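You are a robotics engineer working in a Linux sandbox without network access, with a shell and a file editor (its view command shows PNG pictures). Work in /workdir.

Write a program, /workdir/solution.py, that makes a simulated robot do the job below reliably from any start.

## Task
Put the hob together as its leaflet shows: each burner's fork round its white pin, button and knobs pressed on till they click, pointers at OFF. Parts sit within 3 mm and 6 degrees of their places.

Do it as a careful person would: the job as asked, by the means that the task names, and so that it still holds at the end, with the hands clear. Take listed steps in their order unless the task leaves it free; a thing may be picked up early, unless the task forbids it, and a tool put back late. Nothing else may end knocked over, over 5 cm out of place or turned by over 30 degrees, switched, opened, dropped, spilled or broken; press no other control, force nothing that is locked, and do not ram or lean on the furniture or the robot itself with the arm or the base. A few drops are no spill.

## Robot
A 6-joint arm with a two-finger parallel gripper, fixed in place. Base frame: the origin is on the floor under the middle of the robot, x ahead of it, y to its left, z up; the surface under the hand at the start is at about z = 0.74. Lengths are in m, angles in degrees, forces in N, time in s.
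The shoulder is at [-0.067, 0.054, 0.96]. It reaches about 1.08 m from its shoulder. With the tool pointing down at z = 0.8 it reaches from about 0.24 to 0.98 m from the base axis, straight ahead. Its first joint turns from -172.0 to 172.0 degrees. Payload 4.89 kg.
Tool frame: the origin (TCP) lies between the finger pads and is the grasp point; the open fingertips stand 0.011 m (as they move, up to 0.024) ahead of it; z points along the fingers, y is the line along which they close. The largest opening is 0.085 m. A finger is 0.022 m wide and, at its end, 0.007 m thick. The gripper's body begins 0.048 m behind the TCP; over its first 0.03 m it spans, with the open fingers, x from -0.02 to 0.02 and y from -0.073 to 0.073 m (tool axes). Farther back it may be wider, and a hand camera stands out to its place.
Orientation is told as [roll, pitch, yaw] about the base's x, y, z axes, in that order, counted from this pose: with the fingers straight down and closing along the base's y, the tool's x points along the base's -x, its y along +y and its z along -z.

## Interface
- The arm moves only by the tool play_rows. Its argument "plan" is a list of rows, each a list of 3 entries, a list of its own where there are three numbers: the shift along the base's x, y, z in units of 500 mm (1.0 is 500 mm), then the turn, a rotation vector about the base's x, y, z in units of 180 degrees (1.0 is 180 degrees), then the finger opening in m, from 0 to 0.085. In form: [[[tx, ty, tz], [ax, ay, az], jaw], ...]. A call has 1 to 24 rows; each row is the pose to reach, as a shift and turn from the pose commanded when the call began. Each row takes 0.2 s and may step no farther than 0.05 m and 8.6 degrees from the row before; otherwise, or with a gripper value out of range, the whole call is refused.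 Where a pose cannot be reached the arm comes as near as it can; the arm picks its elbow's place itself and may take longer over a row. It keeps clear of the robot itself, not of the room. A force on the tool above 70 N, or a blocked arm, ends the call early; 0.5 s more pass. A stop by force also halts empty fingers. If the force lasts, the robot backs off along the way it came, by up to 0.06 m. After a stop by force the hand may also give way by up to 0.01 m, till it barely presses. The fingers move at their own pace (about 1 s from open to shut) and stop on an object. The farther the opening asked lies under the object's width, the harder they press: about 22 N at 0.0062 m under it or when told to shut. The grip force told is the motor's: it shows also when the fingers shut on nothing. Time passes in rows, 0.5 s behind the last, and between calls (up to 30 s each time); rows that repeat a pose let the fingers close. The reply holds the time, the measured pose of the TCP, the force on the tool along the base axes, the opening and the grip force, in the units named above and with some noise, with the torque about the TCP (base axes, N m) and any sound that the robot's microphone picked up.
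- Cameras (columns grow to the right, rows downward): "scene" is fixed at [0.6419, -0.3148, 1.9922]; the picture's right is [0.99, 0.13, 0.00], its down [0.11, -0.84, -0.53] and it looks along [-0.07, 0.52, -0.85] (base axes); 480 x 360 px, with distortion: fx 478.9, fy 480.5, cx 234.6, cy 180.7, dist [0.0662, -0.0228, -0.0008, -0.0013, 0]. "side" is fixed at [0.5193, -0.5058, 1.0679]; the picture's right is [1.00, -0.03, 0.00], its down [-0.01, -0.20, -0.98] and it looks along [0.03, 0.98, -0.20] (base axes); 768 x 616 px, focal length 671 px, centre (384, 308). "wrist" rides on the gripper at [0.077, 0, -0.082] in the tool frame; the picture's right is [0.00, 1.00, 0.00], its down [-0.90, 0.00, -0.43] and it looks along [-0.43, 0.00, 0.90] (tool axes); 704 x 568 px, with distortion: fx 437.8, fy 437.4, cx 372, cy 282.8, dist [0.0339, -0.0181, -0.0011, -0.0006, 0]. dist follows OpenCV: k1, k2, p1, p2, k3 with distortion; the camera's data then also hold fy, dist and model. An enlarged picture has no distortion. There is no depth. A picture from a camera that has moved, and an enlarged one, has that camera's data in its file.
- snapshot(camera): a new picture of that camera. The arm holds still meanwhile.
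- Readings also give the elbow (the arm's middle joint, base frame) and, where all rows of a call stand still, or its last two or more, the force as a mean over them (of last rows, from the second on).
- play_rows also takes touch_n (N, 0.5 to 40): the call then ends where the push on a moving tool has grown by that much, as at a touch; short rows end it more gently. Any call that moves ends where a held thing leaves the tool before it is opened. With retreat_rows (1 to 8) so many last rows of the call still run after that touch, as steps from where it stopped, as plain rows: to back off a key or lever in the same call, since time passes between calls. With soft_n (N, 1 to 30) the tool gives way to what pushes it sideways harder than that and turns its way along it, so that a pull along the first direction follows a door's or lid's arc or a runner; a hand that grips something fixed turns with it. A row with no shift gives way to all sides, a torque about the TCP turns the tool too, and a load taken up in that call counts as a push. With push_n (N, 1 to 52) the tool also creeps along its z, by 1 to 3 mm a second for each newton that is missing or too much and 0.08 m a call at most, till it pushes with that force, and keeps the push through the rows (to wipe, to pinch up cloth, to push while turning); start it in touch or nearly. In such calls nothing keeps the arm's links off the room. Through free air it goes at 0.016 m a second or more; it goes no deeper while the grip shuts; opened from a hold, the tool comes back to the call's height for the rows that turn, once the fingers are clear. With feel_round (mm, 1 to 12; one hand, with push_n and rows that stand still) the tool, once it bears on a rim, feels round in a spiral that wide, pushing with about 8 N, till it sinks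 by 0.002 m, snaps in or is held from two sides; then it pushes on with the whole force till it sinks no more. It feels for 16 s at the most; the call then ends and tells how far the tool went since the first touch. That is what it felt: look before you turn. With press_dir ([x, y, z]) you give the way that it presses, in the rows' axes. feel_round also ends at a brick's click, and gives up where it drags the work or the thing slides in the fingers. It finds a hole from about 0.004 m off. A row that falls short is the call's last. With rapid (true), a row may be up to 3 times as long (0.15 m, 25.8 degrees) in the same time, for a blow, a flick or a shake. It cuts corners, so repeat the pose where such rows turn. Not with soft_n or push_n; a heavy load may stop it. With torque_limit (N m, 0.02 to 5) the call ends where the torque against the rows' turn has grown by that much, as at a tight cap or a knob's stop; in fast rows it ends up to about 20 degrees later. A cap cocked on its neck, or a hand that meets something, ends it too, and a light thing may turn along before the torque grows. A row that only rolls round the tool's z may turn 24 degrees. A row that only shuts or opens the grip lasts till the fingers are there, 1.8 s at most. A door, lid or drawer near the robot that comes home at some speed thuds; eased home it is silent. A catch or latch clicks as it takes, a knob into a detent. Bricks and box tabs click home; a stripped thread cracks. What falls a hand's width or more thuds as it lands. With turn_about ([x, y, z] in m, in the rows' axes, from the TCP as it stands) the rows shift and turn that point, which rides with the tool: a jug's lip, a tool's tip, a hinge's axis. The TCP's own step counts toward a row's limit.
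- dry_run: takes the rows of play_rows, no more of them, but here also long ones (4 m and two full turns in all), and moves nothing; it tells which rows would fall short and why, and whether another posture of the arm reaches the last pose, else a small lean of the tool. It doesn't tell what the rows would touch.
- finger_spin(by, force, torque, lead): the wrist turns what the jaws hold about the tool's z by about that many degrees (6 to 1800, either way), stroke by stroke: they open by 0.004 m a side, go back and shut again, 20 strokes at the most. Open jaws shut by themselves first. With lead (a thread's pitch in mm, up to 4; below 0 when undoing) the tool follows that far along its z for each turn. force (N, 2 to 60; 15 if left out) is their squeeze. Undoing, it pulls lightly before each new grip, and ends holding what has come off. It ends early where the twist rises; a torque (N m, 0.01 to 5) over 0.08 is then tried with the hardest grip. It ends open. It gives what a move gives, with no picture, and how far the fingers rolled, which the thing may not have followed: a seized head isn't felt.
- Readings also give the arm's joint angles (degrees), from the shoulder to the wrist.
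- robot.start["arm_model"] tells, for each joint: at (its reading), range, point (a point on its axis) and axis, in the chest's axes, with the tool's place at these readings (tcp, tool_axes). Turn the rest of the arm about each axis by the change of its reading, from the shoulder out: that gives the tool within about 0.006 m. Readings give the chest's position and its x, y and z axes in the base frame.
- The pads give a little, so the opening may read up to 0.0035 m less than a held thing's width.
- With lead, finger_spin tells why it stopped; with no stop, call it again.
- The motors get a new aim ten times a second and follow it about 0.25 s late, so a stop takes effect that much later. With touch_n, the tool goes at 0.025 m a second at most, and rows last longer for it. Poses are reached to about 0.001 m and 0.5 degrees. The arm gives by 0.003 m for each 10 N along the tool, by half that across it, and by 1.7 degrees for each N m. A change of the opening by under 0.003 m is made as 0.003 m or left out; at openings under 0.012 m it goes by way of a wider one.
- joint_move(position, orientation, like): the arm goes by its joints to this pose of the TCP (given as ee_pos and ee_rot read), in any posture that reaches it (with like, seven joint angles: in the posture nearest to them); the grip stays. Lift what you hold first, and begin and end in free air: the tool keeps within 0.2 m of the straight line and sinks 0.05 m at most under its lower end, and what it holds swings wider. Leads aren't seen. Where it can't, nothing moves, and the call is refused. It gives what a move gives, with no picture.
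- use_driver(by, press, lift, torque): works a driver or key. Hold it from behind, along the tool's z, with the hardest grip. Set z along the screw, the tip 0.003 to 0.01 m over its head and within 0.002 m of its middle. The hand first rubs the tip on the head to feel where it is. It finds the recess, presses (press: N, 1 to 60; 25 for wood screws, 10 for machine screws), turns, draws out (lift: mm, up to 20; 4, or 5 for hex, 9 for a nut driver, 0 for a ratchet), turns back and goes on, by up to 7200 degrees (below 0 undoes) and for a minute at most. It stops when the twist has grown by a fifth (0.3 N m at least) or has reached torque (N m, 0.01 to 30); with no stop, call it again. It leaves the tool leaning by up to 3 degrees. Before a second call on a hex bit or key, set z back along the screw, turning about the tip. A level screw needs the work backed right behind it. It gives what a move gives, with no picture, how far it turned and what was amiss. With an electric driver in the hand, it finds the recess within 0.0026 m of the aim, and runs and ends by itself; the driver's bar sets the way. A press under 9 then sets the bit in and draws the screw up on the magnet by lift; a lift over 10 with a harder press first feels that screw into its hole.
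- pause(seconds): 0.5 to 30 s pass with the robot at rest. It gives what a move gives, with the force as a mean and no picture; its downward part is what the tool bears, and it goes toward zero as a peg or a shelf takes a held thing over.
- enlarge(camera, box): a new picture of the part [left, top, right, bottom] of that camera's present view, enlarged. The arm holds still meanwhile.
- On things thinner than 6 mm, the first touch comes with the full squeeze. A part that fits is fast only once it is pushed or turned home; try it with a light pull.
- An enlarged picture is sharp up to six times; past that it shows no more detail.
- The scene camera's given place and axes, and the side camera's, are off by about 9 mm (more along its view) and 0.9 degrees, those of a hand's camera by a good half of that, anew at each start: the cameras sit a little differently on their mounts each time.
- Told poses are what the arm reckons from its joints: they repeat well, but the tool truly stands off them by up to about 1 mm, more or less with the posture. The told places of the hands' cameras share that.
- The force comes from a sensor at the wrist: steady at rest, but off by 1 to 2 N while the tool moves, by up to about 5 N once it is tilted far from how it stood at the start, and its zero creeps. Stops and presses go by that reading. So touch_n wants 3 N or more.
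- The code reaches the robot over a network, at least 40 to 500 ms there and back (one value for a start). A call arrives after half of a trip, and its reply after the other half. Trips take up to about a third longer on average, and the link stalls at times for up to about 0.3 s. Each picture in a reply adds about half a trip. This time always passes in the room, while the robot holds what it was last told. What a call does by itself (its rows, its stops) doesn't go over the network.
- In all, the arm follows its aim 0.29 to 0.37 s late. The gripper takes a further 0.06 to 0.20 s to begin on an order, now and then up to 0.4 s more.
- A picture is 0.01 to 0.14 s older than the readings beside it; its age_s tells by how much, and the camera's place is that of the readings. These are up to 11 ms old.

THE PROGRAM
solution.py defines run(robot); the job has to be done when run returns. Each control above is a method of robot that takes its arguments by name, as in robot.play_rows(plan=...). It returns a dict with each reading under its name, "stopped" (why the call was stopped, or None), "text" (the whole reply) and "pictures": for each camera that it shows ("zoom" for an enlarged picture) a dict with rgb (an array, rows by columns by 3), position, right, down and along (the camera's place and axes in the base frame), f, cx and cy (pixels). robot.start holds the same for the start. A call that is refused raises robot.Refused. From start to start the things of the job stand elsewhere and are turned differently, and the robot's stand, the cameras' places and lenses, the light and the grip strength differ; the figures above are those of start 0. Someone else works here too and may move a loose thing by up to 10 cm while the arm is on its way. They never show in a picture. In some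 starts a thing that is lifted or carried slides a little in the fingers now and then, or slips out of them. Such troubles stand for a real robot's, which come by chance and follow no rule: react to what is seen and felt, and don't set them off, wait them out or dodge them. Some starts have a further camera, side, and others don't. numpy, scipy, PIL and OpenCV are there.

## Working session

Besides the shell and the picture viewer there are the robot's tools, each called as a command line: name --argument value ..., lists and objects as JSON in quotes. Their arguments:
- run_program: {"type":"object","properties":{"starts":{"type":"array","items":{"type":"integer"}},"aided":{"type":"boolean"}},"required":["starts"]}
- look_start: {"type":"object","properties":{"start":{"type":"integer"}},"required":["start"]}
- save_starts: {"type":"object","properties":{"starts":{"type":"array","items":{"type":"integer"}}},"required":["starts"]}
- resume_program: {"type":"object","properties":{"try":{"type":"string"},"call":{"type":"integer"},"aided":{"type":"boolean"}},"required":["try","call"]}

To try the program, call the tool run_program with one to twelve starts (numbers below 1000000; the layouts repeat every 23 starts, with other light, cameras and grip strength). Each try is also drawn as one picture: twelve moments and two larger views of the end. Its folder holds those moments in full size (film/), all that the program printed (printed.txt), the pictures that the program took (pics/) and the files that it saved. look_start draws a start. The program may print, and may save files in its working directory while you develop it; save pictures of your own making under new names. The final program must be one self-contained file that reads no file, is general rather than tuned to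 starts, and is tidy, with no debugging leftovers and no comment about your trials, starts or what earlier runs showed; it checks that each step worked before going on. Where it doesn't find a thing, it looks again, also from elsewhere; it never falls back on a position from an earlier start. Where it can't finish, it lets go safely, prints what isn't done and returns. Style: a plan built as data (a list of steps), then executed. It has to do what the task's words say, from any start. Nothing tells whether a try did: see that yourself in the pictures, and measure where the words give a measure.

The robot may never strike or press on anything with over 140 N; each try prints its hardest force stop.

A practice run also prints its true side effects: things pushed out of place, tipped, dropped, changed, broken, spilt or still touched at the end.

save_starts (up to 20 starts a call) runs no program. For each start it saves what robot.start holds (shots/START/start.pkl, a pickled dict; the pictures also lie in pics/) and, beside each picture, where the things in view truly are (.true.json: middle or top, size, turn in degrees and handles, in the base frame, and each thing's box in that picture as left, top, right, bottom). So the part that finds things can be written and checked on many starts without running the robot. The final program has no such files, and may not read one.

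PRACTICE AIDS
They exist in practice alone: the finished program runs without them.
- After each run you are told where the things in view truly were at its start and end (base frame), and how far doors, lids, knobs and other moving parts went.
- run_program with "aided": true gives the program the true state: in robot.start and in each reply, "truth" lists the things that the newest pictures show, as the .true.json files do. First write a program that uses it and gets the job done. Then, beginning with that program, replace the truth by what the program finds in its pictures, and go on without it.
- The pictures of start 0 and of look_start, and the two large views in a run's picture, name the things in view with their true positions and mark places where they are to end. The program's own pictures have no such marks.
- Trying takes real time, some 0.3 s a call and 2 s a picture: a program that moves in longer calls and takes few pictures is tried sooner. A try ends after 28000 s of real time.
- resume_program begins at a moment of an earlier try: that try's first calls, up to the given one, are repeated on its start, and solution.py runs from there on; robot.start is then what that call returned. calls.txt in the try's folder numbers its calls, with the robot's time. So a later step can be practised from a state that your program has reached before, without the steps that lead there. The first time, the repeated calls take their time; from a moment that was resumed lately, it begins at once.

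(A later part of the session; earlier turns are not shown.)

```bash
cd /workdir; cat dev/p4_find.py dev/p5_arm.py
```

```text
def top_view(view, centre, half, pitch, image=None):
    """The picture laid flat on the level of `centre`; also where it is valid, and each cell's place."""
    steps = np.arange(-half, half + pitch / 2, pitch)
    x, y = np.meshgrid(steps, steps)
    places = np.stack([x, y, 0 * x], -1) + centre
    pixels = view.project(places)
    ahead = (places - view.pose[:3, 3]) @ view.pose[:3, 2] > 0.03
    return view.sample(pixels, image), view.shows(pixels) & ahead, places


def hob_template(yaw, pitch):
    """Brightness of the hob's top and of the table round it, centred on the hob's origin."""
    steps = np.arange(-0.21, 0.21 + pitch / 2, pitch) / MM
    x, y = np.moveaxis(np.stack(np.meshgrid(steps, steps), -1) @ turn("z", yaw)[:2, :2], -1, 0)
    shade = np.where((abs(x) < HOB_X[1]) & (y > HOB_Y[0]) & (y < HOB_Y[1]), 1.0, 0.55)
    for at, r in DISCS:
        shade[np.hypot(x - at, y) < r] = 0.2
    for at in SOCKETS:
        shade[np.hypot(x - at[0], y - at[1]) < 9.5] = 0.2
    return cv2.GaussianBlur(shade.astype(np.float32), (0, 0), 1.0)


def spot_hob(view, centre, half, pitch):
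    """The likeliest pose of the hob within `half` of a point, and how well it matches."""
    red = np.ascontiguousarray(view.rgb[..., 0])
    flat, valid, places = top_view(view, np.r_[centre[:2], TABLE_Z + HOB_HEIGHT], half + 0.21, pitch, red)
    if valid.sum() < 100:
        return None, 0.0
    flat[~valid] = np.median(flat[valid])
    flat += np.random.default_rng(0).normal(0, 3, flat.shape).astype(np.float32)

    def match(yaw):
        template = hob_template(yaw, pitch)
        _, score, _, (col, row) = cv2.minMaxLoc(cv2.matchTemplate(flat, template, cv2.TM_CCOEFF_NORMED))
        middle = (len(template) - 1) // 2
        return score, yaw, tuple(places[row + middle, col + middle])

    rough = max(match(yaw) for yaw in range(0, 360, 6))[1]
    score, yaw, at = max(match(rough + d) for d in range(-4, 5))
    return upright(at, yaw), score


def colour_masks(view):
    """Where the picture is dark, brass, red or table, judged against the table's own brightness."""
    rgb = cv2.GaussianBlur(view.rgb, (0, 0), 0.8) + 2
    r, g, b = np.moveaxis(rgb, -1, 0)
    table = (r < 0.96 * g) & (b < 0.92 * g) & (b > 0.45 * g) & (g > 45)
    if table.mean() > 0.02:
        r, b = r * 0.86 / np.median((r / g)[table]), b * 0.73 / np.median((b / g)[table])
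    small = (rgb.shape[1] // 8, rgb.shape[0] // 8)
    light, share = (cv2.GaussianBlur(cv2.resize(a, small, interpolation=cv2.INTER_AREA), (0, 0), 8)
                    for a in (g * table, table.astype(np.float32)))
    usual = np.median(g[table]) if table.mean() > 0.02 else 0.75 * np.percentile(g, 75)
    level = g / cv2.resize((light + 0.02 * usual) / (share + 0.02), rgb.shape[1::-1])
    green = (r < 0.94 * g) & (b > 0.45 * g)
    return {"dark": ((level < 0.62) & ~green & (r < 1.4 * g) & (b > 0.55 * g)) | ((level < 0.24) & (r < 1.8 * g)),
            "brass": (b < 0.52 * g) & (r > 0.95 * g) & (r < 2.1 * g),
            "red": r > 2.1 * g,
            "table": green & (level > 0.24)}


def ring_kernel(rings, pitch, size):
    steps = np.arange(-size, size + 1) * pitch / MM
    radius = np.hypot(*np.meshgrid(steps, steps))
    kernel = sum(((radius >= a) & (radius <= b)).astype(np.float32) for a, b in rings)
    return kernel / kernel.sum()


def patches(view, masks, kind, level, centre, half, least=0.42):
    """Places on a level where the kind's patch of colour shows, best first."""
    pitch = 2 * MM
    z, inside, outside = kind.patch
    flat, valid, places = top_view(view, np.r_[centre[:2], level + z * MM], half, pitch,
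                                   masks[kind.colour].astype(np.float32))
    flat[~valid] = 0.3
    size = int(outside[-1][1] * MM / pitch) + 1
    match = cv2.filter2D(flat, -1, ring_kernel(inside, pitch, size) - ring_kernel(outside, pitch, size))
    peaks = np.argwhere((match >= cv2.dilate(match, np.ones((15, 15), np.uint8))) & (match > least))
    found = []
    for row, col in sorted(peaks, key=lambda at: -match[tuple(at)]):
        at = places[row, col] - UP * z * MM
        if all(np.linalg.norm(at - other) > 0.015 for other in found):
            found.append(at)
    return found[:8]


def find_turn(view, kind, pose):
    """Turn a pose about its own axis to where the fork, pointer or arms show."""
    inside, beside, weights = kind.probes

    def shade(points, yaw):
        return np.mean(view.sample(view.project(apply(pose @ spun(yaw), points * MM))) @ weights)

    return pose @ spun(max(np.arange(0, kind.period, 3), key=lambda yaw: shade(inside, yaw) - shade(beside, yaw)))


FLAT = (6, 6, 0.4, 0.2, 0.2, 8)
FREE = (5, 5, 5, 8, 8, 8)


def fit_flat(view, kind, place):
    """Fit a part of unknown turn that stands upright near a place."""
    fit = fit_shape([view], kind.hub, upright(place), FLAT, (5, 3, 1.5))
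    if fit.score < 0.25:
        return fit
    start = find_turn(view, kind, fit.pose) if kind.period else fit.pose
    return fit_shape([view], kind.shape, start, FLAT, (2.5, 1.5, 0.8))


def agreement(views, shape, pose):
    """How many more of a shape's edges the pictures bear out than belie."""
    matches = [Match(view, shape, pose, 1.0) for view in views]
    return sum(2 * match.keep_agreeing(pose) - match.sought for match in matches)


def turned_over(kind, pose):
    """The pose in which a part's rim stays where it is, but its faces have changed places."""
    middle = frame(UP * kind.grips[-1].bearing)
    return pose @ middle @ frame(rotation=turn("x", 180)) @ inverse(middle)


def fit_anyhow(views, kind, guesses):
    """Fits of a part near guessed poses, either way up and however it is turned."""
    hubs = []
    for guess in guesses:
        for start in [guess] if kind is SUPPORT else [guess, turned_over(kind, guess)]:
            hubs.append(fit_shape(views, kind.hub if kind.period else kind.whole, start, FREE, (5, 3, 1.5)))
    poses, fits = [], []
    for fit in sorted(hubs, key=lambda fit: -fit.score):
        if all(np.linalg.norm(apply(fit.pose, UP * 0.03) - apply(pose, UP * 0.03)) > 0.003 for pose in poses):
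            poses.append(fit.pose)
    for pose in poses[:8]:
        pose = max((pose @ spun(a) for a in np.arange(0, kind.period or 1, 7.5)),
                   key=lambda pose: agreement(views, kind.whole, pose))
        fits.append(fit_shape(views, kind.whole, pose, FREE, (2.5, 1.5, 0.8)))
    return fits


def census(view, masks, level):
    """The parts that lie flat on the table in a picture, as (kind, fit)."""
    height = view.pose[2, 3] - level
    centre, half = view.ground(view.centre, level), min(1.15 * height + 0.05, 0.6)
    rated = []
    for kind in KINDS:
        for at in patches(view, masks, kind, level, centre, half):
            around = view.project(at + circle(kind.radius + 0.012, kind.height / 2))
            shown = view.shows(around)
            if shown.mean() < 0.4 or lookup(masks["table"], around[shown]).mean() < 0.3:
                continue
            fit = fit_flat(view, kind, at)
            if fit.score > 0.55 and fit.seen > 0.5:
                rated.append((fit.score + 0.2 * (kind is LARGE_BASE), kind, fit))
    found = []
    for _, kind, fit in sorted(rated, key=lambda entry: -entry[0]):
        if all(flat_distance(fit.pose, f.pose) > 0.6 * min(kind.radius + k.radius, 0.04) for k, f in found):
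            found.append((kind, fit))
    return found


BINS = 8


def edge_maps(view, radius):
    """For each of BINS directions, whether an edge across it lies within `radius` pixels."""
    smooth = cv2.GaussianBlur(view.rgb, (0, 0), 1.0)
    dx, dy = (cv2.Sobel(smooth, cv2.CV_32F, a, 1 - a) for a in (1, 0))
    edges = (cv2.Canny(dx.astype(np.int16), dy.astype(np.int16), 14, 28, L2gradient=True) > 0) & (view.hidden == 0)
    angle = np.degrees(np.arctan2(2 * (dx * dy).sum(2), (dx * dx - dy * dy).sum(2))) / 2
    disc = cv2.getStructuringElement(cv2.MORPH_ELLIPSE, (2 * radius + 1,) * 2)
    return [cv2.dilate((edges & (abs(wrap(angle - k * 180 / BINS, 180)) < 20)).astype(np.uint8), disc)
            for k in range(BINS)]


def attitudes(most_lean, step):
    """Rotations that spread a part's axis evenly over all directions up to a lean."""
    rotations = []
    for tip in np.arange(0, most_lean + 1, step):
        for way in np.linspace(0, 360, max(1, round(360 * np.sin(np.radians(tip)) / step)), endpoint=False):
            rotations.append(turn("z", way) @ turn("y", tip))
    return rotations


def search(views, kind, middle, half=0.1, depth=0.055):
    """Likely poses of a part, however it lies, whose centre is in a box round `middle`; best first.

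    The pictures' edges vote in a grid of space, and the part's edges are slid through that grid."""
    pitch = 2.5 * MM
    size = (2 * np.array([half, half, depth]) / pitch).astype(int) + 1
    rim = int(np.hypot(kind.radius, kind.height / 2) / pitch) + 2
    cells = np.stack(np.meshgrid(*[np.arange(-rim, n + rim, dtype=np.float32) for n in size], indexing="ij"), -1)
    corner = middle - (half, half, depth)
    votes = []
    for view in views:
        pixels = view.project(corner + cells * pitch)
        votes.append([lookup(edges, pixels) for edges in edge_maps(view, round(1.6 * MM * view.scale(middle)))])
    rated = []
    for rotation in attitudes(60, 8) if kind is SUPPORT else attitudes(180, 15):
        pose = frame(middle - rotation @ kind.centre, rotation)
        total, count = np.zeros(size, np.uint8), 1
        for view, vote in zip(views, votes):
            points, normals, _, _ = model_edges(view, kind.hub if kind.period else kind.whole, pose)
            chosen = np.unique(np.linspace(0, len(points) - 1, min(len(points), 60)).astype(int))
            offsets = np.rint((points[chosen] - kind.centre) @ rotation.T / pitch).astype(int) + rim
            bins = np.rint(np.arctan2(normals[chosen, 1], normals[chosen, 0]) / np.pi * BINS).astype(int) % BINS
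            for (x, y, z), k in zip(offsets, bins):
                total += vote[k][x:x + size[0], y:y + size[1], z:z + size[2]]
            count += len(chosen)
        for _ in range(3):
            cell = np.array(np.unravel_index(total.argmax(), size))
            rated.append((total.max() / count, frame(corner + cell * pitch - rotation @ kind.centre, rotation)))
            total[tuple(slice(max(0, c - 4), c + 5) for c in cell)] = 0
    poses = []
    for _, pose in sorted(rated, key=lambda entry: -entry[0]):
        if sum(np.linalg.norm(apply(pose, kind.centre) - apply(p, kind.centre)) < 0.008 for p in poses) < 5:
            poses.append(pose)
    return poses[:24]

# --------------------------------------------------------------------- arm

TOOL_DOWN = np.diag([-1.0, 1.0, -1.0])
JOINTS = [0, 1, 3, 4, 5, 6]
WRIST_RADIUS = 0.07


class Trouble(Exception):
    """An attempt went wrong."""


class Dropped(Trouble):
    """The held part has left the fingers."""


class Hopeless(Exception):
    """The job cannot be finished."""


def tool_pose(position, yaw, tilt=0.0):
    """Fingers down, camera behind them as seen along `yaw`; `tilt` swings the fingers forward."""
    return frame(position, turn("z", yaw) @ turn("y", -tilt) @ TOOL_DOWN)


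def tool_yaw(pose):
    return heading(pose[:3, 1]) - 90


def rotation_vector(matrix):
    return Rotation.from_matrix(matrix).as_rotvec()


def between(start, end):
    """Poses after `start` up to `end`, no farther apart than a row may step."""
    shift, swing = end[:3, 3] - start[:3, 3], rotation_vector(end[:3, :3] @ start[:3, :3].T)
    count = int(max(np.linalg.norm(shift) / 0.049, np.degrees(np.linalg.norm(swing)) / 8.4)) + 1
    return [frame(start[:3, 3] + shift * share, cv2.Rodrigues(swing * share)[0] @ start[:3, :3])
            for share in np.arange(1, count + 1) / count]


class Chain:
    """The arm's kinematics; joint angles are in radians."""

    def __init__(self, start):
        model = start["arm_model"]
        chest = frame(start["chest position"], np.array(start["chest axes"]).T)
        self.at = np.radians(model["at"])[JOINTS]
        self.limits = np.radians(model["range"])[JOINTS]
        self.points = apply(chest, model["point"])[JOINTS]
        axes = np.array(model["axis"])[JOINTS] @ chest[:3, :3].T
        self.axes = axes / np.linalg.norm(axes, axis=1)[:, None]
        self.tool = chest @ frame(model["tcp"], Rotation.from_matrix(np.array(model["tool_axes"]).T).as_matrix())
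        self.foot = self.points[0] * (1, 1, 0)

    def forward(self, joints):
        """The tool's pose, and the point and axis of each joint."""
        moved, points, axes = np.eye(4), [], []
        for point, axis, angle in zip(self.points, self.axes, joints - self.at):
            points.append(moved[:3, :3] @ point + moved[:3, 3])
            axes.append(moved[:3, :3] @ axis)
            rotation = cv2.Rodrigues(axis * angle)[0]
            moved = moved @ frame(point - rotation @ point, rotation)
        return moved @ self.tool, np.array(points), np.array(axes)

    def solve(self, pose, seed=None):
        """Joint angles for a pose, or None if it isn't reached with room to spare."""
        if seed is None:
            bearing = heading(pose[:3, 3] - self.foot) - 10
            seed = np.radians([bearing, 30, 80, 110, 90, wrap(bearing - tool_yaw(pose))])
        joints = seed.copy()
        for _ in range(30):
            tool, points, axes = self.forward(joints)
            miss = np.r_[pose[:3, 3] - tool[:3, 3], cv2.Rodrigues(pose[:3, :3] @ tool[:3, :3].T)[0].ravel()]
            if np.abs(miss).max() < 1e-4:
                break
            slopes = np.vstack([np.cross(axes, tool[:3, 3] - points).T, axes.T])
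            step = np.linalg.solve(slopes.T @ slopes + 1e-5 * np.eye(6), slopes.T @ miss)
            joints = joints + step * min(1.0, 0.35 / np.abs(step).max())
        else:
            return None
        room = np.degrees(np.minimum(joints - self.limits[:, 0], self.limits[:, 1] - joints))
        return joints if room.min() > 2 and room[2] > 8 else None

    def wrist(self, joints):
        """The middles of the three wrist joints."""
        tool, points, axes = self.forward(joints)
        return np.array([points[3], points[4], points[4] + (tool[:3, 3] - points[4]) @ axes[4] * axes[4]])


def strain(joints):
    """How awkward a posture is: 0 is easy, infinity is out of the question."""
    if joints is None:
        return np.inf
    elbow, bend, roll = np.degrees(joints[[2, 4, 5]])
    if not 17 < elbow < 145 or not 25 < bend < 137 or abs(roll) > 167:
        return np.inf
    return max(0.0, 32 - elbow) / 15 + (roll / 150) ** 2


class Arm:
    """Moves and pictures in the calibrated frame; the robot's own readings are called `told`."""

    def __init__(self, robot):
        self.robot = robot
        self.chain = Chain(robot.start)
        self.mount, self.offsets = np.zeros(6), np.zeros(6)
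        self.jaw = FULLY_OPEN
        self.least_opening = -1.0       # below this the fingers have lost what they held
        self.clicked = False
        self.read(robot.start)
        self.camera = inverse(self.told) @ View(robot.start["pictures"]["wrist"]).told

    def read(self, reply):
        rotation = Rotation.from_euler("xyz", reply["ee_rot"], degrees=True).as_matrix()
        self.told = frame(reply["ee_pos"], rotation @ TOOL_DOWN)
        self.joints = np.radians(reply["joint angles"])[JOINTS]
        self.opening = reply["gripper_width"]
        self.force = np.array(reply.get("mean force", reply["force"]), float)  # DEV
        for sound in re.findall("snap|click|pop", str(reply.get("heard", ""))):
            self.clicked = sound != "pop"
        return reply

    def correction(self, joints):
        """What turns a told pose into the true one at these joint angles."""
        return self.chain.forward(joints + self.offsets)[0] @ inverse(self.chain.forward(joints)[0])

    @property
    def pose(self):
        return self.correction(self.joints) @ self.told

    def place_view(self, view):
        view.pose = self.correction(view.joints) @ view.told @ twist(self.mount)

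    def look(self):
        """A wrist picture, with the gripper marked as hiding what is behind it."""
        view = View(self.robot.snapshot(camera="wrist")["pictures"]["wrist"])
        self.told = view.told @ inverse(self.camera)
        view.joints, view.hand = self.joints, self.pose
        self.place_view(view)
        view.hidden = view.silhouette(gripper_solids(self.opening, 1.2), view.hand)
        return view

    def play(self, poses, **options):
        """Go through true poses, a row each. Returns why the arm stopped early, or None."""
        joints, aims = self.joints, []
        for pose in poses:
            solved = self.chain.solve(pose, joints)
            joints = joints if solved is None else solved
            aims += between(aims[-1] if aims else self.told, inverse(self.correction(joints)) @ pose)
        origin = self.told
        while aims:
            batch, aims = aims[:20], aims[20:]
            rows = [[((aim[:3, 3] - origin[:3, 3]) / 0.5).tolist(),
                     (rotation_vector(aim[:3, :3] @ origin[:3, :3].T) / np.pi).tolist(), float(self.jaw)] for aim in batch]
            reply = self.read(self.robot.play_rows(plan=rows, **options))
            if "left the tool" in reply["text"] or self.opening < self.least_opening:
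                raise Dropped("the part left the fingers")
            if "out of reach" in reply["text"]:
                raise Trouble("the arm fell short")
            if reply["stopped"]:
                return reply["stopped"]
            origin = batch[-1]
        return None

    def path(self, target, speed, bow=0.0):
        """Poses from here to the target, easing in and out; `bow` bends the way towards the robot."""
        start = self.pose
        end_joints = self.chain.solve(target)
        yaws = [tool_yaw(start), tool_yaw(target)]
        for k, joints in enumerate((self.joints, self.joints if end_joints is None else end_joints)):
            about = np.degrees(joints[0] - joints[5])
            yaws[k] = about + wrap(yaws[k] - about)
        leans = [turn("z", -yaw) @ pose[:3, :3] for yaw, pose in zip(yaws, (start, target))]
        swing = rotation_vector(leans[1] @ leans[0].T)
        shift = target[:3, 3] - start[:3, 3]
        rows = max((np.linalg.norm(shift) + 2 * bow) / speed,
                   (abs(yaws[1] - yaws[0]) + np.degrees(np.linalg.norm(swing))) / 7.5)
        count = int(np.ceil(rows)) + (2 if rows > 1.5 else 1)
        pace = np.minimum(np.minimum(np.arange(1, count + 1), np.arange(count, 0, -1)), 3.0)
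        poses = []
        for share in np.cumsum(pace) / pace.sum():
            at = start[:3, 3] + share * shift
            at = at - bow * np.sin(np.pi * share) * direction(heading(at - self.chain.foot))
            rotation = turn("z", yaws[0] + share * (yaws[1] - yaws[0])) @ cv2.Rodrigues(swing * share)[0] @ leans[0]
            poses.append(frame(at, rotation))
        return poses

    def reaches(self, poses):
        joints = self.joints
        for pose in poses:
            joints = self.chain.solve(pose, joints)
            if joints is None:
                return False
        return True

    def move(self, target, speed, adjust=None):
        """A move through free air; `adjust` may alter each pose on the way."""
        ways = [self.path(target, speed, bow) for bow in (0.0, 0.04, 0.08, 0.14, 0.2)]
        poses = next((way for way in ways if self.reaches(way[:-1])), ways[0])
        poses = [adjust(pose) for pose in poses] if adjust else poses
        if self.play(poses):
            raise Trouble("the arm met something")

    def probe(self, target, force, **options):
        """Go slowly towards the target; True if a touch ended the move."""
        return self.play(self.path(target, 0.005), touch_n=force, **options) is not None

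    def set_jaw(self, opening):
        self.jaw = float(np.clip(opening, 0.0, FULLY_OPEN))
        self.read(self.robot.play_rows(plan=[[[0, 0, 0], [0, 0, 0], self.jaw]] * 2))

    def calibrate(self, matches, hob):
        """Find the camera's mount, the joints' offsets and the hob's pose from the hob's edges in pictures."""
        spread = np.r_[[5 * MM] * 3, np.radians([0.6] * 3), np.radians([0.3] * 5)]
        joints = matches[0].view.joints
        tool = self.chain.forward(joints)[0][:3, 3]

        def adopt(x):
            self.mount, self.offsets = x[:6] * spread[:6], np.r_[x[6:11] * spread[6:], 0.0]
            for match in matches:
                self.place_view(match.view)
            return upright(hob[:3, 3] + x[11:14] * MM, heading(hob[:3, 0]) + x[14])

        def misses(x):
            pose = adopt(x)
            drift = apply(self.correction(joints), tool) - tool
            priors = [x[:11], drift / MM, [(pose[2, 3] - TABLE_Z - HOB_HEIGHT) / (2 * MM)]]
            return np.concatenate([match.misses(pose) for match in matches] + priors)

        start = np.r_[np.r_[self.mount, self.offsets[:5]] / spread, np.zeros(4)]
        return adopt(least_squares(misses, start, max_nfev=25).x)
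```

```bash
cd /workdir; cat dev/p6_scene.py; sed -n 1,260p dev/p7_job.py
```

```text
# ------------------------------------------------------------------- scene

@dataclass(eq=False)
class Part:
    kind: Kind
    pose: np.ndarray

    @property
    def centre(self):
        return apply(self.pose, self.kind.centre)

    def hide(self, view):
        """Mark what the part covers in a picture."""
        view.hidden = view.hidden | cv2.dilate(view.silhouette(self.kind.shape.solids, self.pose), np.ones((5, 5)))

    def pillars(self):
        """Upright cylinders that enclose the part: x, y, radius, top."""
        kind = self.kind
        rows = [(*self.centre[:2], kind.radius, apply(self.pose, kind.points)[:, 2].max())]
        if kind in (SMALL_BASE, LARGE_BASE):
            x, y, z = apply(self.pose, (kind.radius + 0.007, 0, 0.0165))
            rows.append((x, y, 0.009, z))
        return rows


def like(pose, other, kind):
    """Of the poses in which a part looks the same, the one turned most like `other`."""
    difference = heading(pose[:3, :3].T @ other[:3, 0])
    return pose @ spun(difference - wrap(difference, kind.period) if kind.period else difference)


class Scene:
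    """What is known to stand where."""

    def __init__(self, foot, hob):
        self.foot, self.hob = foot, hob
        self.loose = []         # parts
        self.fitted = []        # steps
        self.failures = []      # poses of the tool in which something went wrong
        self.bare = set()       # x, y in cm at which the table's top has been seen
        self.table = hob[2, 3] - HOB_HEIGHT
        middle = apply(hob, HOB_BODY.mean(0))
        bearing = heading(middle - foot)
        # The bench frame: on the table under the hob, with x leading away from the robot to the leaflet.
        self.bench = upright(np.r_[middle[:2], self.table], bearing + wrap(heading(hob[:3, 0]) - bearing, 90))
        self.leaflet_foot = apply(inverse(self.bench) @ hob, HOB_BODY)[:, 0].max()

    def on_hob(self, point, margin=0.0):
        x, y, _ = apply(inverse(self.hob), point) / MM
        return abs(x) < HOB_X[1] + margin / MM and HOB_Y[0] - margin / MM < y < HOB_Y[1] + margin / MM

    def lies_flat(self, part):
        return lean(part.pose) < 4 and abs(part.pose[2, 3] - self.table) < 0.003

    def seated(self, step):
        return Part(step.kind, step.place(self.hob))

    def parts(self):
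        return self.loose + [self.seated(step) for step in self.fitted]

    def above(self, step):
        """The fitted steps that rest on, or reach over, a step's part."""
        return [other for other in PLAN[PLAN.index(step) + 1:] if other in self.fitted and other.seat[:2] == step.seat[:2]]

    def pillars(self, skip=None):
        """Everything but the hob's body as upright cylinders."""
        posts = [(*apply(self.hob, np.r_[at, 0] * MM)[:2], r * MM, self.hob[2, 3] + h * MM) for at, r, h in POSTS]
        return np.array(posts + [row for part in self.parts() if part is not skip for row in part.pillars()])

    def ceiling(self):
        """The height above which there is nothing but the leaflet."""
        return self.pillars()[:, 3].max()

    def hob_clearance(self, points):
        """The least distance of the points from the hob's body; below zero inside it."""
        local = apply(inverse(self.hob), points)
        outside = np.maximum(HOB_BODY.min(0) - local, local - HOB_BODY.max(0))
        return (np.linalg.norm(np.maximum(outside, 0), axis=1) + np.minimum(outside.max(1), 0)).min()

    def clearance(self, points, pillars):
        """The least distance of the points from the hob's body and the pillars."""
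        aside = np.linalg.norm(points[:, None, :2] - pillars[:, :2], axis=2) - pillars[:, 2]
        above = points[:, 2, None] - pillars[:, 3]
        return min(np.hypot(np.maximum(aside, 0), np.maximum(above, 0)).min(), max(0.0, self.hob_clearance(points)))

    def leaflet_clearance(self, points):
        """The least distance from the room behind the hob in which the leaflet leans."""
        depth, side, height = apply(inverse(self.bench), points).T
        return np.max([(self.leaflet_foot - depth) * 0.92 + height * 0.39, np.abs(side) - 0.27, height - 0.28], 0).min()

    def misfit(self, part):
        """How far a part is sunk into the table or the hob; infinite if it is in another part's place.

        A gap under it counts too, but only a little: it may lie on something that is not known."""
        for other in self.parts():
            if (other.kind is SUPPORT) == (part.kind is SUPPORT) and np.linalg.norm(other.centre - part.centre) < 0.008:
                return np.inf
        points = apply(part.pose, np.vstack(part.kind.whole.solids))
        gap = min(points[:, 2].min() - self.table, self.hob_clearance(points))
        return -gap if gap < 0 else min(gap, self.clearance(points, self.pillars()), 0.003)

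    def chart(self, view, table):
        """Note where a picture shows the table's top."""
        flat, valid, places = top_view(view, np.r_[view.pose[:2, 3], self.table], 0.5, 0.01, table.astype(np.float32))
        solid = cv2.morphologyEx((valid & (flat > 0.9)).astype(np.uint8), cv2.MORPH_OPEN, np.ones((7, 7)))
        self.bare.update(map(tuple, np.rint(places[solid > 0, :2] * 100).astype(int).tolist()))

    def update(self, view):
        """Take in the parts that a picture shows on the table, and forget those that have gone from it."""
        view = copy.copy(view)
        view.hidden = view.hidden | view.silhouette([HOB_BODY], self.hob)
        for part in self.parts():
            if not self.lies_flat(part):
                part.hide(view)
        masks, seen = colour_masks(view), []
        self.chart(view, masks["table"])
        for kind, fit in census(view, masks, self.table):
            known = [part for part in self.loose if part.kind is kind and flat_distance(part.pose, fit.pose) < 0.015]
            if known and self.lies_flat(known[0]):
                known[0].pose = like(fit.pose, known[0].pose, kind)
            if not self.on_hob(fit.pose[:3, 3]):
                seen.append(known[0] if known else Part(kind, fit.pose))
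        kept = [part for part in self.loose if part not in seen and not self.gone(part, view, seen)]
        self.loose = []
        for part in seen + kept:
            if part.kind in self.missing():
                self.loose.append(part)

    def gone(self, part, view, seen):
        """Whether a picture shows a part's place on the table empty, or taken by one of the parts seen."""
        if not self.lies_flat(part):
            return False
        if any(flat_distance(part.pose, other.pose) < 0.015 for other in seen):
            return True
        around = view.project(apply(part.pose, circle(part.kind.radius + 0.004, part.kind.height / 2)))
        return view.shows(around).mean() > 0.9 and fit_shape([view], part.kind.shape, part.pose, FLAT, (2, 1)).score < 0.55

    def missing(self):
        """The kinds of which a part is neither fitted nor known to lie somewhere."""
        return [kind for kind in KINDS
                if sum(thing.kind is kind for thing in self.loose + self.fitted) < sum(step.kind is kind for step in PLAN)]

    def table_places(self, pitch):
        """A grid of places on the table in front of the leaflet, each with its distance from the table's edge."""
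        if not self.bare:
            return []
        edge = cv2.convexHull(np.array(list(self.bare), np.float32) / 100)
        steps = np.arange(-0.9, 0.9, pitch)
        places = [(at, cv2.pointPolygonTest(edge, tuple(at[:2]), True)) for at in apply(self.bench, box(steps, steps, (0,)))]
        return [(at, inside) for at, inside in places if inside > 0 and self.leaflet_clearance(at[None]) > 0]

    def free_spots(self, kind, near):
        """Places for a part that have room, are well inside the table's edges and not far from `near`, with costs."""
        pillars, rated, spots = self.pillars(), [], []
        for at, inside in self.table_places(0.02):
            room = min(self.clearance(at[None], pillars), self.leaflet_clearance(at[None]), inside - 0.02) - kind.radius
            if room > 0.004:
                reach = np.linalg.norm(at - self.foot - UP * self.table)
                rated.append((4 * max(0.0, 1 - room / 0.06) + 4 * max(0.0, 1 - inside / 0.18)
                              + 2 * np.linalg.norm(at - near) + 20 * max(0.0, reach - 0.85), at))
        for cost, at in sorted(rated, key=lambda entry: entry[0]):
            if all(np.linalg.norm(at - other) > 0.06 for _, other in spots):
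                spots.append((cost, at))
        return spots[:8]

# ------------------------------------------------------------------ grasps

CARRY_ROOM = 0.02
BLOCKED = 30.0                              # the cost from which on a pose is not used
SPARES = ((0.012, 0.0), (0.005, 3.0))       # how much wider than the part the fingers may open, and at what cost
PAD_SHIFTS = np.array([(7, 0), (5, 3), (4, 5.5), (3, 7.5)]) * MM    # past the pinch, and to its upper side


@dataclass
class Grasp:
    part: Part
    cost: float = np.inf
    grip: Grip = None
    opening: float = 0.0        # of the fingers, while they come and go
    hold: np.ndarray = None     # the tool's pose in the part's frame
    spin: float = 0.0           # the part's turn on its seat, among the equally good ones


def carry_room(kind, droop=0.4):
    """The room to leave under a carried part, which may sag in the fingers by a share of its overhang."""
    return max(CARRY_ROOM, droop * kind.overhang)


def hold_on(grip, yaw, tilt):
    """The tool's pose in the part's frame."""
    sine, cosine = np.sin(np.radians(abs(tilt))), np.cos(np.radians(tilt))
    depth = min(0.008, (grip.bearing - grip.lowest - 0.009 * sine) / cosine)
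    return tool_pose((grip.radius, 0, grip.bearing), yaw, tilt) @ frame((0, 0, depth - fingertip(grip.width)))


class Planner:
    """Rates tool poses by the nearness of other things and by the strain on the arm."""

    def __init__(self, scene, chain, part=None):
        self.scene, self.chain = scene, chain
        self.pillars, self.top = scene.pillars(part), scene.ceiling() + (carry_room(part.kind) if part else CARRY_ROOM)

    def cost(self, place, hold, opening, on_seat=False):
        scene, pose, pillars = self.scene, place @ hold, self.pillars
        cloud = apply(pose, gripper_points(opening))
        joints = self.chain.solve(pose) if cloud[:, 2].min() > scene.table + 0.001 else None
        if joints is None:
            return np.inf
        if on_seat:
            pillars = pillars[np.linalg.norm(pillars[:, :2] - place[:2, 3], axis=1) > 0.005]
        wrist = self.chain.wrist(joints)
        elbow_room = min(scene.clearance(wrist, pillars), scene.leaflet_clearance(wrist), wrist[:, 2].min() - scene.table)
        room = min(scene.clearance(cloud, pillars), elbow_room - WRIST_RADIUS)
        cost = 4 * max(0.0, 1 - room / 0.012) ** 2 + BLOCKED * (room < 0.001)
        cost += 5 * np.clip(1 - scene.leaflet_clearance(cloud) / 0.025, 0, 6) + strain(joints)
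        cost += 2 * sum(flat_distance(pose, other) < 0.02 and np.abs(pose - other)[:3, :3].max() < 0.3
                        for other in scene.failures)
        return cost + 0.3 * strain(self.chain.solve(raised(pose, self.top - place[2, 3]), joints))

    def cheapest(self, choices, opening):
        """Of choices (cost of its own, place, hold), the one that costs least in all, with that cost."""
        best = (np.inf, None, None)
        for own, place, hold in sorted(choices, key=lambda choice: choice[0]):
            if own >= min(best[0], BLOCKED):
                break
            best = min(best, (own + self.cost(place, hold, opening), place, hold), key=lambda choice: choice[0])
        return best

    def grasp(self, part, seat=None):
        """The cheapest way to hold a part where it lies, and on its seat if one is given."""
        same = np.arange(0, 360, part.kind.period or 15)
        choices = [(grip.drawback + tight + abs(tilt) / 14 + abs(wrap(yaw, 180)) / 120, grip, spare, yaw, tilt)
                   for grip in part.kind.grips for spare, tight in SPARES
                   for yaw in grip.yaws for tilt in range(-grip.most_tilt, grip.most_tilt + 1, 7)]
        best = Grasp(part)
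        for cost, grip, spare, yaw, tilt in sorted(choices, key=lambda choice: choice[0]):
            if cost >= best.cost:
                break
            hold, opening = hold_on(grip, yaw, tilt), grip.width + spare
            fetch, first = min((self.cost(part.pose @ spun(a), hold, opening), a) for a in same)
            if cost + fetch >= best.cost:
                continue
            put, second = (0, 0) if seat is None else min((self.cost(seat @ spun(a), hold, opening, True), a) for a in same)
            if cost + fetch + put < best.cost:
                best = Grasp(part, cost + fetch + put, grip, opening, spun(first) @ hold, second - first)
        return best

    def righting_grasp(self, part):
        """The way to hold a round part across its rim that lets it be set down most nearly upright."""
        grip, best = part.kind.grips[-1], Grasp(part)
        choices = []
        for yaw in range(0, 360, 10):
            for tilt in range(-180, 180, 5):
                pinch = tool_pose(UP * grip.bearing, yaw, tilt)
                down = -(part.pose @ pinch)[2, :3]
                if down[2] < 0.45 or abs(down[1]) > 0.55:
                    continue
                _, across, along = apply(inverse(pinch), part.kind.points).T
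                put = tool_pose((0, 0, 0), 0, np.clip(tilt, -62, 45)) @ inverse(pinch)
                topple = apply(put, part.kind.centre)[2] - apply(put, part.kind.points)[:, 2].min()
                own = lean(put) / 8 + topple / 0.006 + 5 * abs(down[1]) + 0.5 * (1 - down[2])
                for drawback, (past, aside) in enumerate(PAD_SHIFTS):
                    if not np.any((abs(across) > grip.width / 2 + MM) & (along < past + 0.003)):
                        shift = (-np.sign(down[0]) * aside, 0, past - fingertip(grip.width))
                        choices.append((own + 0.6 * drawback, part.pose, pinch @ frame(shift)))
        for spare, tight in SPARES:
            cost, _, hold = self.cheapest(choices, grip.width + spare)
            if cost + tight < best.cost:
                best = Grasp(part, cost + tight, grip, grip.width + spare, hold)
        return best

    def set_down(self, kind, in_hand, opening, near):
        """The tool's pose that stands a held part on the table as nearly upright as can be, or None."""
        spots, choices = self.scene.free_spots(kind, near), []
        for tilt in range(-72, 57, 4):
            hand = tool_pose((0, 0, 0), 0, tilt)
            pose = hand @ in_hand
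            lowest = apply(pose, kind.points)[:, 2].min()
            height = max(-lowest, 0.004 - apply(hand, gripper_points(opening))[:, 2].min())
            hold = frame(UP * height - apply(pose, kind.centre) * (1, 1, 0)) @ hand
            for yaw in range(0, 360, 15):
                askew = abs(wrap(yaw + heading(pose[:3, 0]) - heading(self.scene.hob[:3, 1]), kind.period or 1))
                own = lean(pose) / 8 + (height + lowest) / 0.006 + askew / 180
                choices += [(own + cost, upright(at, yaw), hold) for cost, at in spots]
        cost, place, hold = self.cheapest(choices, opening)
        return place @ hold if cost < BLOCKED else None


# --------------------------------------------------------------------- job

ROUNDS = 30         # of looking, moving and trying that any one step may take
NUDGES = [(0, 0), (0, 0), (1.3, 0), (-1.3, 0), (0, 1.3), (0, -1.3)]     # mm, for one try at a seat after another


class Job:
    def __init__(self, robot):
        self.robot = robot
        self.arm = Arm(robot)
        self.foot = self.arm.chain.foot
        self.scene = None
        self.grasp = None       # by which a part is held
        self.in_hand = None     # the held part's pose in the tool frame
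        self.room = 0.0         # to be left under the held part
        self.lost = []          # kinds of part to look for, each with the place where it last was
        self.disturbed = False  # whether something may have fallen on the fitted parts

    # ---- getting about

    def held(self, hand):
        return Part(self.grasp.part.kind, hand @ self.in_hand)

    def lifted(self, pose):
        """The pose raised, if need be, until hand and load are above everything."""
        lowest = apply(pose, gripper_points(round(self.arm.opening, 3)))[:, 2].min() - CARRY_ROOM
        if self.grasp:
            lowest = min(lowest, apply(pose @ self.in_hand, self.grasp.part.kind.points)[:, 2].min() - self.room)
        ceiling = self.scene.ceiling() if self.scene else TABLE_Z + 0.15
        return raised(pose, max(0.0, ceiling - lowest))

    def rise(self):
        here = self.arm.pose
        above = self.lifted(here)
        if above[2, 3] > here[2, 3] + 0.004:
            self.arm.move(above, 0.018)

    def travel(self, target, opening=FULLY_OPEN):
        """Go to the target, or to above it if it lies low, by a way that leads over everything."""
        self.rise()
        if not self.grasp:
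            self.arm.jaw = opening
        self.arm.move(self.lifted(target), 0.03 if self.grasp else 0.045, self.lifted)

    def bearing(self, point):
        return heading(point - self.foot)

    def look_at(self, point, yaw, distance, tilt=0.0):
        """A picture of a point, or None; the hand stays nearer to the robot if it has to."""
        inward = direction(self.bearing(point) + 180)
        camera = tool_pose((0, 0, 0), yaw, tilt) @ self.arm.camera
        for back in np.arange(0, 0.8 * distance, 0.025):
            pose = self.lifted(tool_pose(point + back * inward - distance * camera[:3, 2] - camera[:3, 3], yaw, tilt))
            clear = not self.scene or self.scene.leaflet_clearance(apply(pose, gripper_points(FULLY_OPEN))) > 0.01
            if clear and strain(self.arm.chain.solve(pose)) < 1.6:
                self.travel(pose)
                return self.arm.look()
        return None

    def look_round(self, point, distance):
        """Pictures of a point from one side after another."""
        for swing, tilt in ((0, 12), (75, 0), (-75, 0), (30, 25), (-30, 25)):
            view = self.look_at(point, self.bearing(point) + swing, distance, tilt)
            if view:
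                yield view

    # ---- the hob

    def hob_guesses(self):
        """Places to look for the hob: where the fixed camera sees it, then all round the robot."""
        pose, _ = spot_hob(View(self.robot.snapshot(camera="scene")["pictures"]["scene"]), self.foot, 1.1, 0.007)
        if pose is not None:
            yield pose[:3, 3]
        first = self.bearing(self.arm.pose[:3, 3])
        for swing in (0, 30, -30, 60, -60, 90, -90):
            yield self.foot + 0.75 * direction(first + swing) + UP * (TABLE_Z + HOB_HEIGHT)

    def sight_hob(self, guesses):
        """Look at one place after another until a picture shows the hob; returns its fit."""
        for guess in guesses:
            view = self.look_at(guess, self.bearing(guess), 0.40)
            pose, match = spot_hob(view, guess, 0.3, 0.004) if view else (None, 0.0)
            if match > 0.3:
                fit = fit_shape([view], HOB, pose, (8, 8, 8, 1, 1, 2), (9, 6, 3, 1.5, 1))
                dev('sight', round(match, 2), round(fit.score, 2), round(fit.seen, 2))  # DEV
                if fit.score > 0.5 and fit.seen > 0.45:
                    return fit
        raise Trouble("the hob was not found")

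    def find_hob(self):
        """Find the hob, and calibrate the wrist camera on it from all sides."""
        self.scene = None
        fit = self.sight_hob(self.hob_guesses())
        hob, matches = upright(fit.pose[:3, 3], heading(fit.pose[:3, 0])), fit.matches
        self.scene = Scene(self.foot, hob)
        for swing, tilt in ((0, 25), (-75, 15), (-90, -12), (-30, -15), (75, 15), (90, -12), (140, 0), (20, 0)):
            view = self.look_at(hob[:3, 3], self.bearing(hob[:3, 3]) + swing, 0.33, tilt)
            fit = view and fit_shape([view], HOB, hob, (6, 6, 6, 1, 1, 1), (14, 9, 5, 2.5, 1.2, 0.8))
            dev('calib', swing, tilt, fit and (round(fit.score, 2), round(fit.seen, 2)))  # DEV
            if fit and fit.score > 0.6 and fit.seen > 0.4:
                matches += fit.matches
                hob = self.arm.calibrate(matches, hob)
        dev('mount', self.arm.mount[:3] / MM, np.degrees(self.arm.mount[3:]), 'offsets', np.degrees(self.arm.offsets), 'hob', hob[:3, 3] / MM, heading(hob[:3, 0]), 'res', np.array([np.median(np.abs(m.misses(hob))) for m in matches]))  # DEV
        self.scene = Scene(self.foot, hob) if len(matches) > 4 else None
        if not self.scene:
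            raise Trouble("the hob could not be seen from enough sides")

    def track_hob(self, view):
        """The hob's pose as this picture shows it, which is the best to aim by from here; None if it has moved."""
        view = copy.copy(view)
        for part in self.scene.parts() + ([self.held(view.hand)] if self.grasp else []):
            part.hide(view)
        fit = fit_shape([view], HOB, self.scene.hob, (0.6, 0.6, 0.4, 0.08, 0.08, 0.1), (2, 1, 0.7))
        dev('  hob', round(fit.score, 2), round(fit.seen, 2), delta(self.scene.hob, fit.pose))  # DEV
        if fit.seen < 0.05:
            return self.scene.hob
        return fit.pose if fit.score > 0.5 else None

    def find_hob_again(self):
        old = self.scene.hob
        fit = self.sight_hob([old[:3, 3] + 0.08 * direction(a) * (a > 0) for a in (0, 120, 240, 360)])
        level = upright(np.r_[fit.pose[:2, 3], old[2, 3]], heading(fit.pose[:3, 0]))
        views = list(islice(self.look_round(level[:3, 3], 0.3), 3))
        self.scene.hob = fit_shape(views, HOB, level, (4, 4, 0.01, 0.001, 0.001, 2), (5, 2.5, 1.2, 0.8)).pose
        dev('hob again', delta(old, self.scene.hob))  # DEV

    # ---- finding the parts

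    def survey(self, wanted):
        """Look over the table until all parts of the wanted kinds are known."""
        bench = self.scene.bench
        for depth, side, swing in ((-0.03, -0.35, 0), (-0.13, 0, 0), (-0.03, 0.35, 0),
                                   (-0.12, 0.22, 35), (0.12, 0.4, -20), (-0.1, 0.55, 0),
                                   (-0.12, -0.22, -35), (0.12, -0.4, 20), (-0.1, -0.55, 0),
                                   (-0.2, 0, 70), (0.05, -0.25, 60), (0.05, 0.25, -60)):
            if not set(wanted) & set(self.scene.missing()):
```

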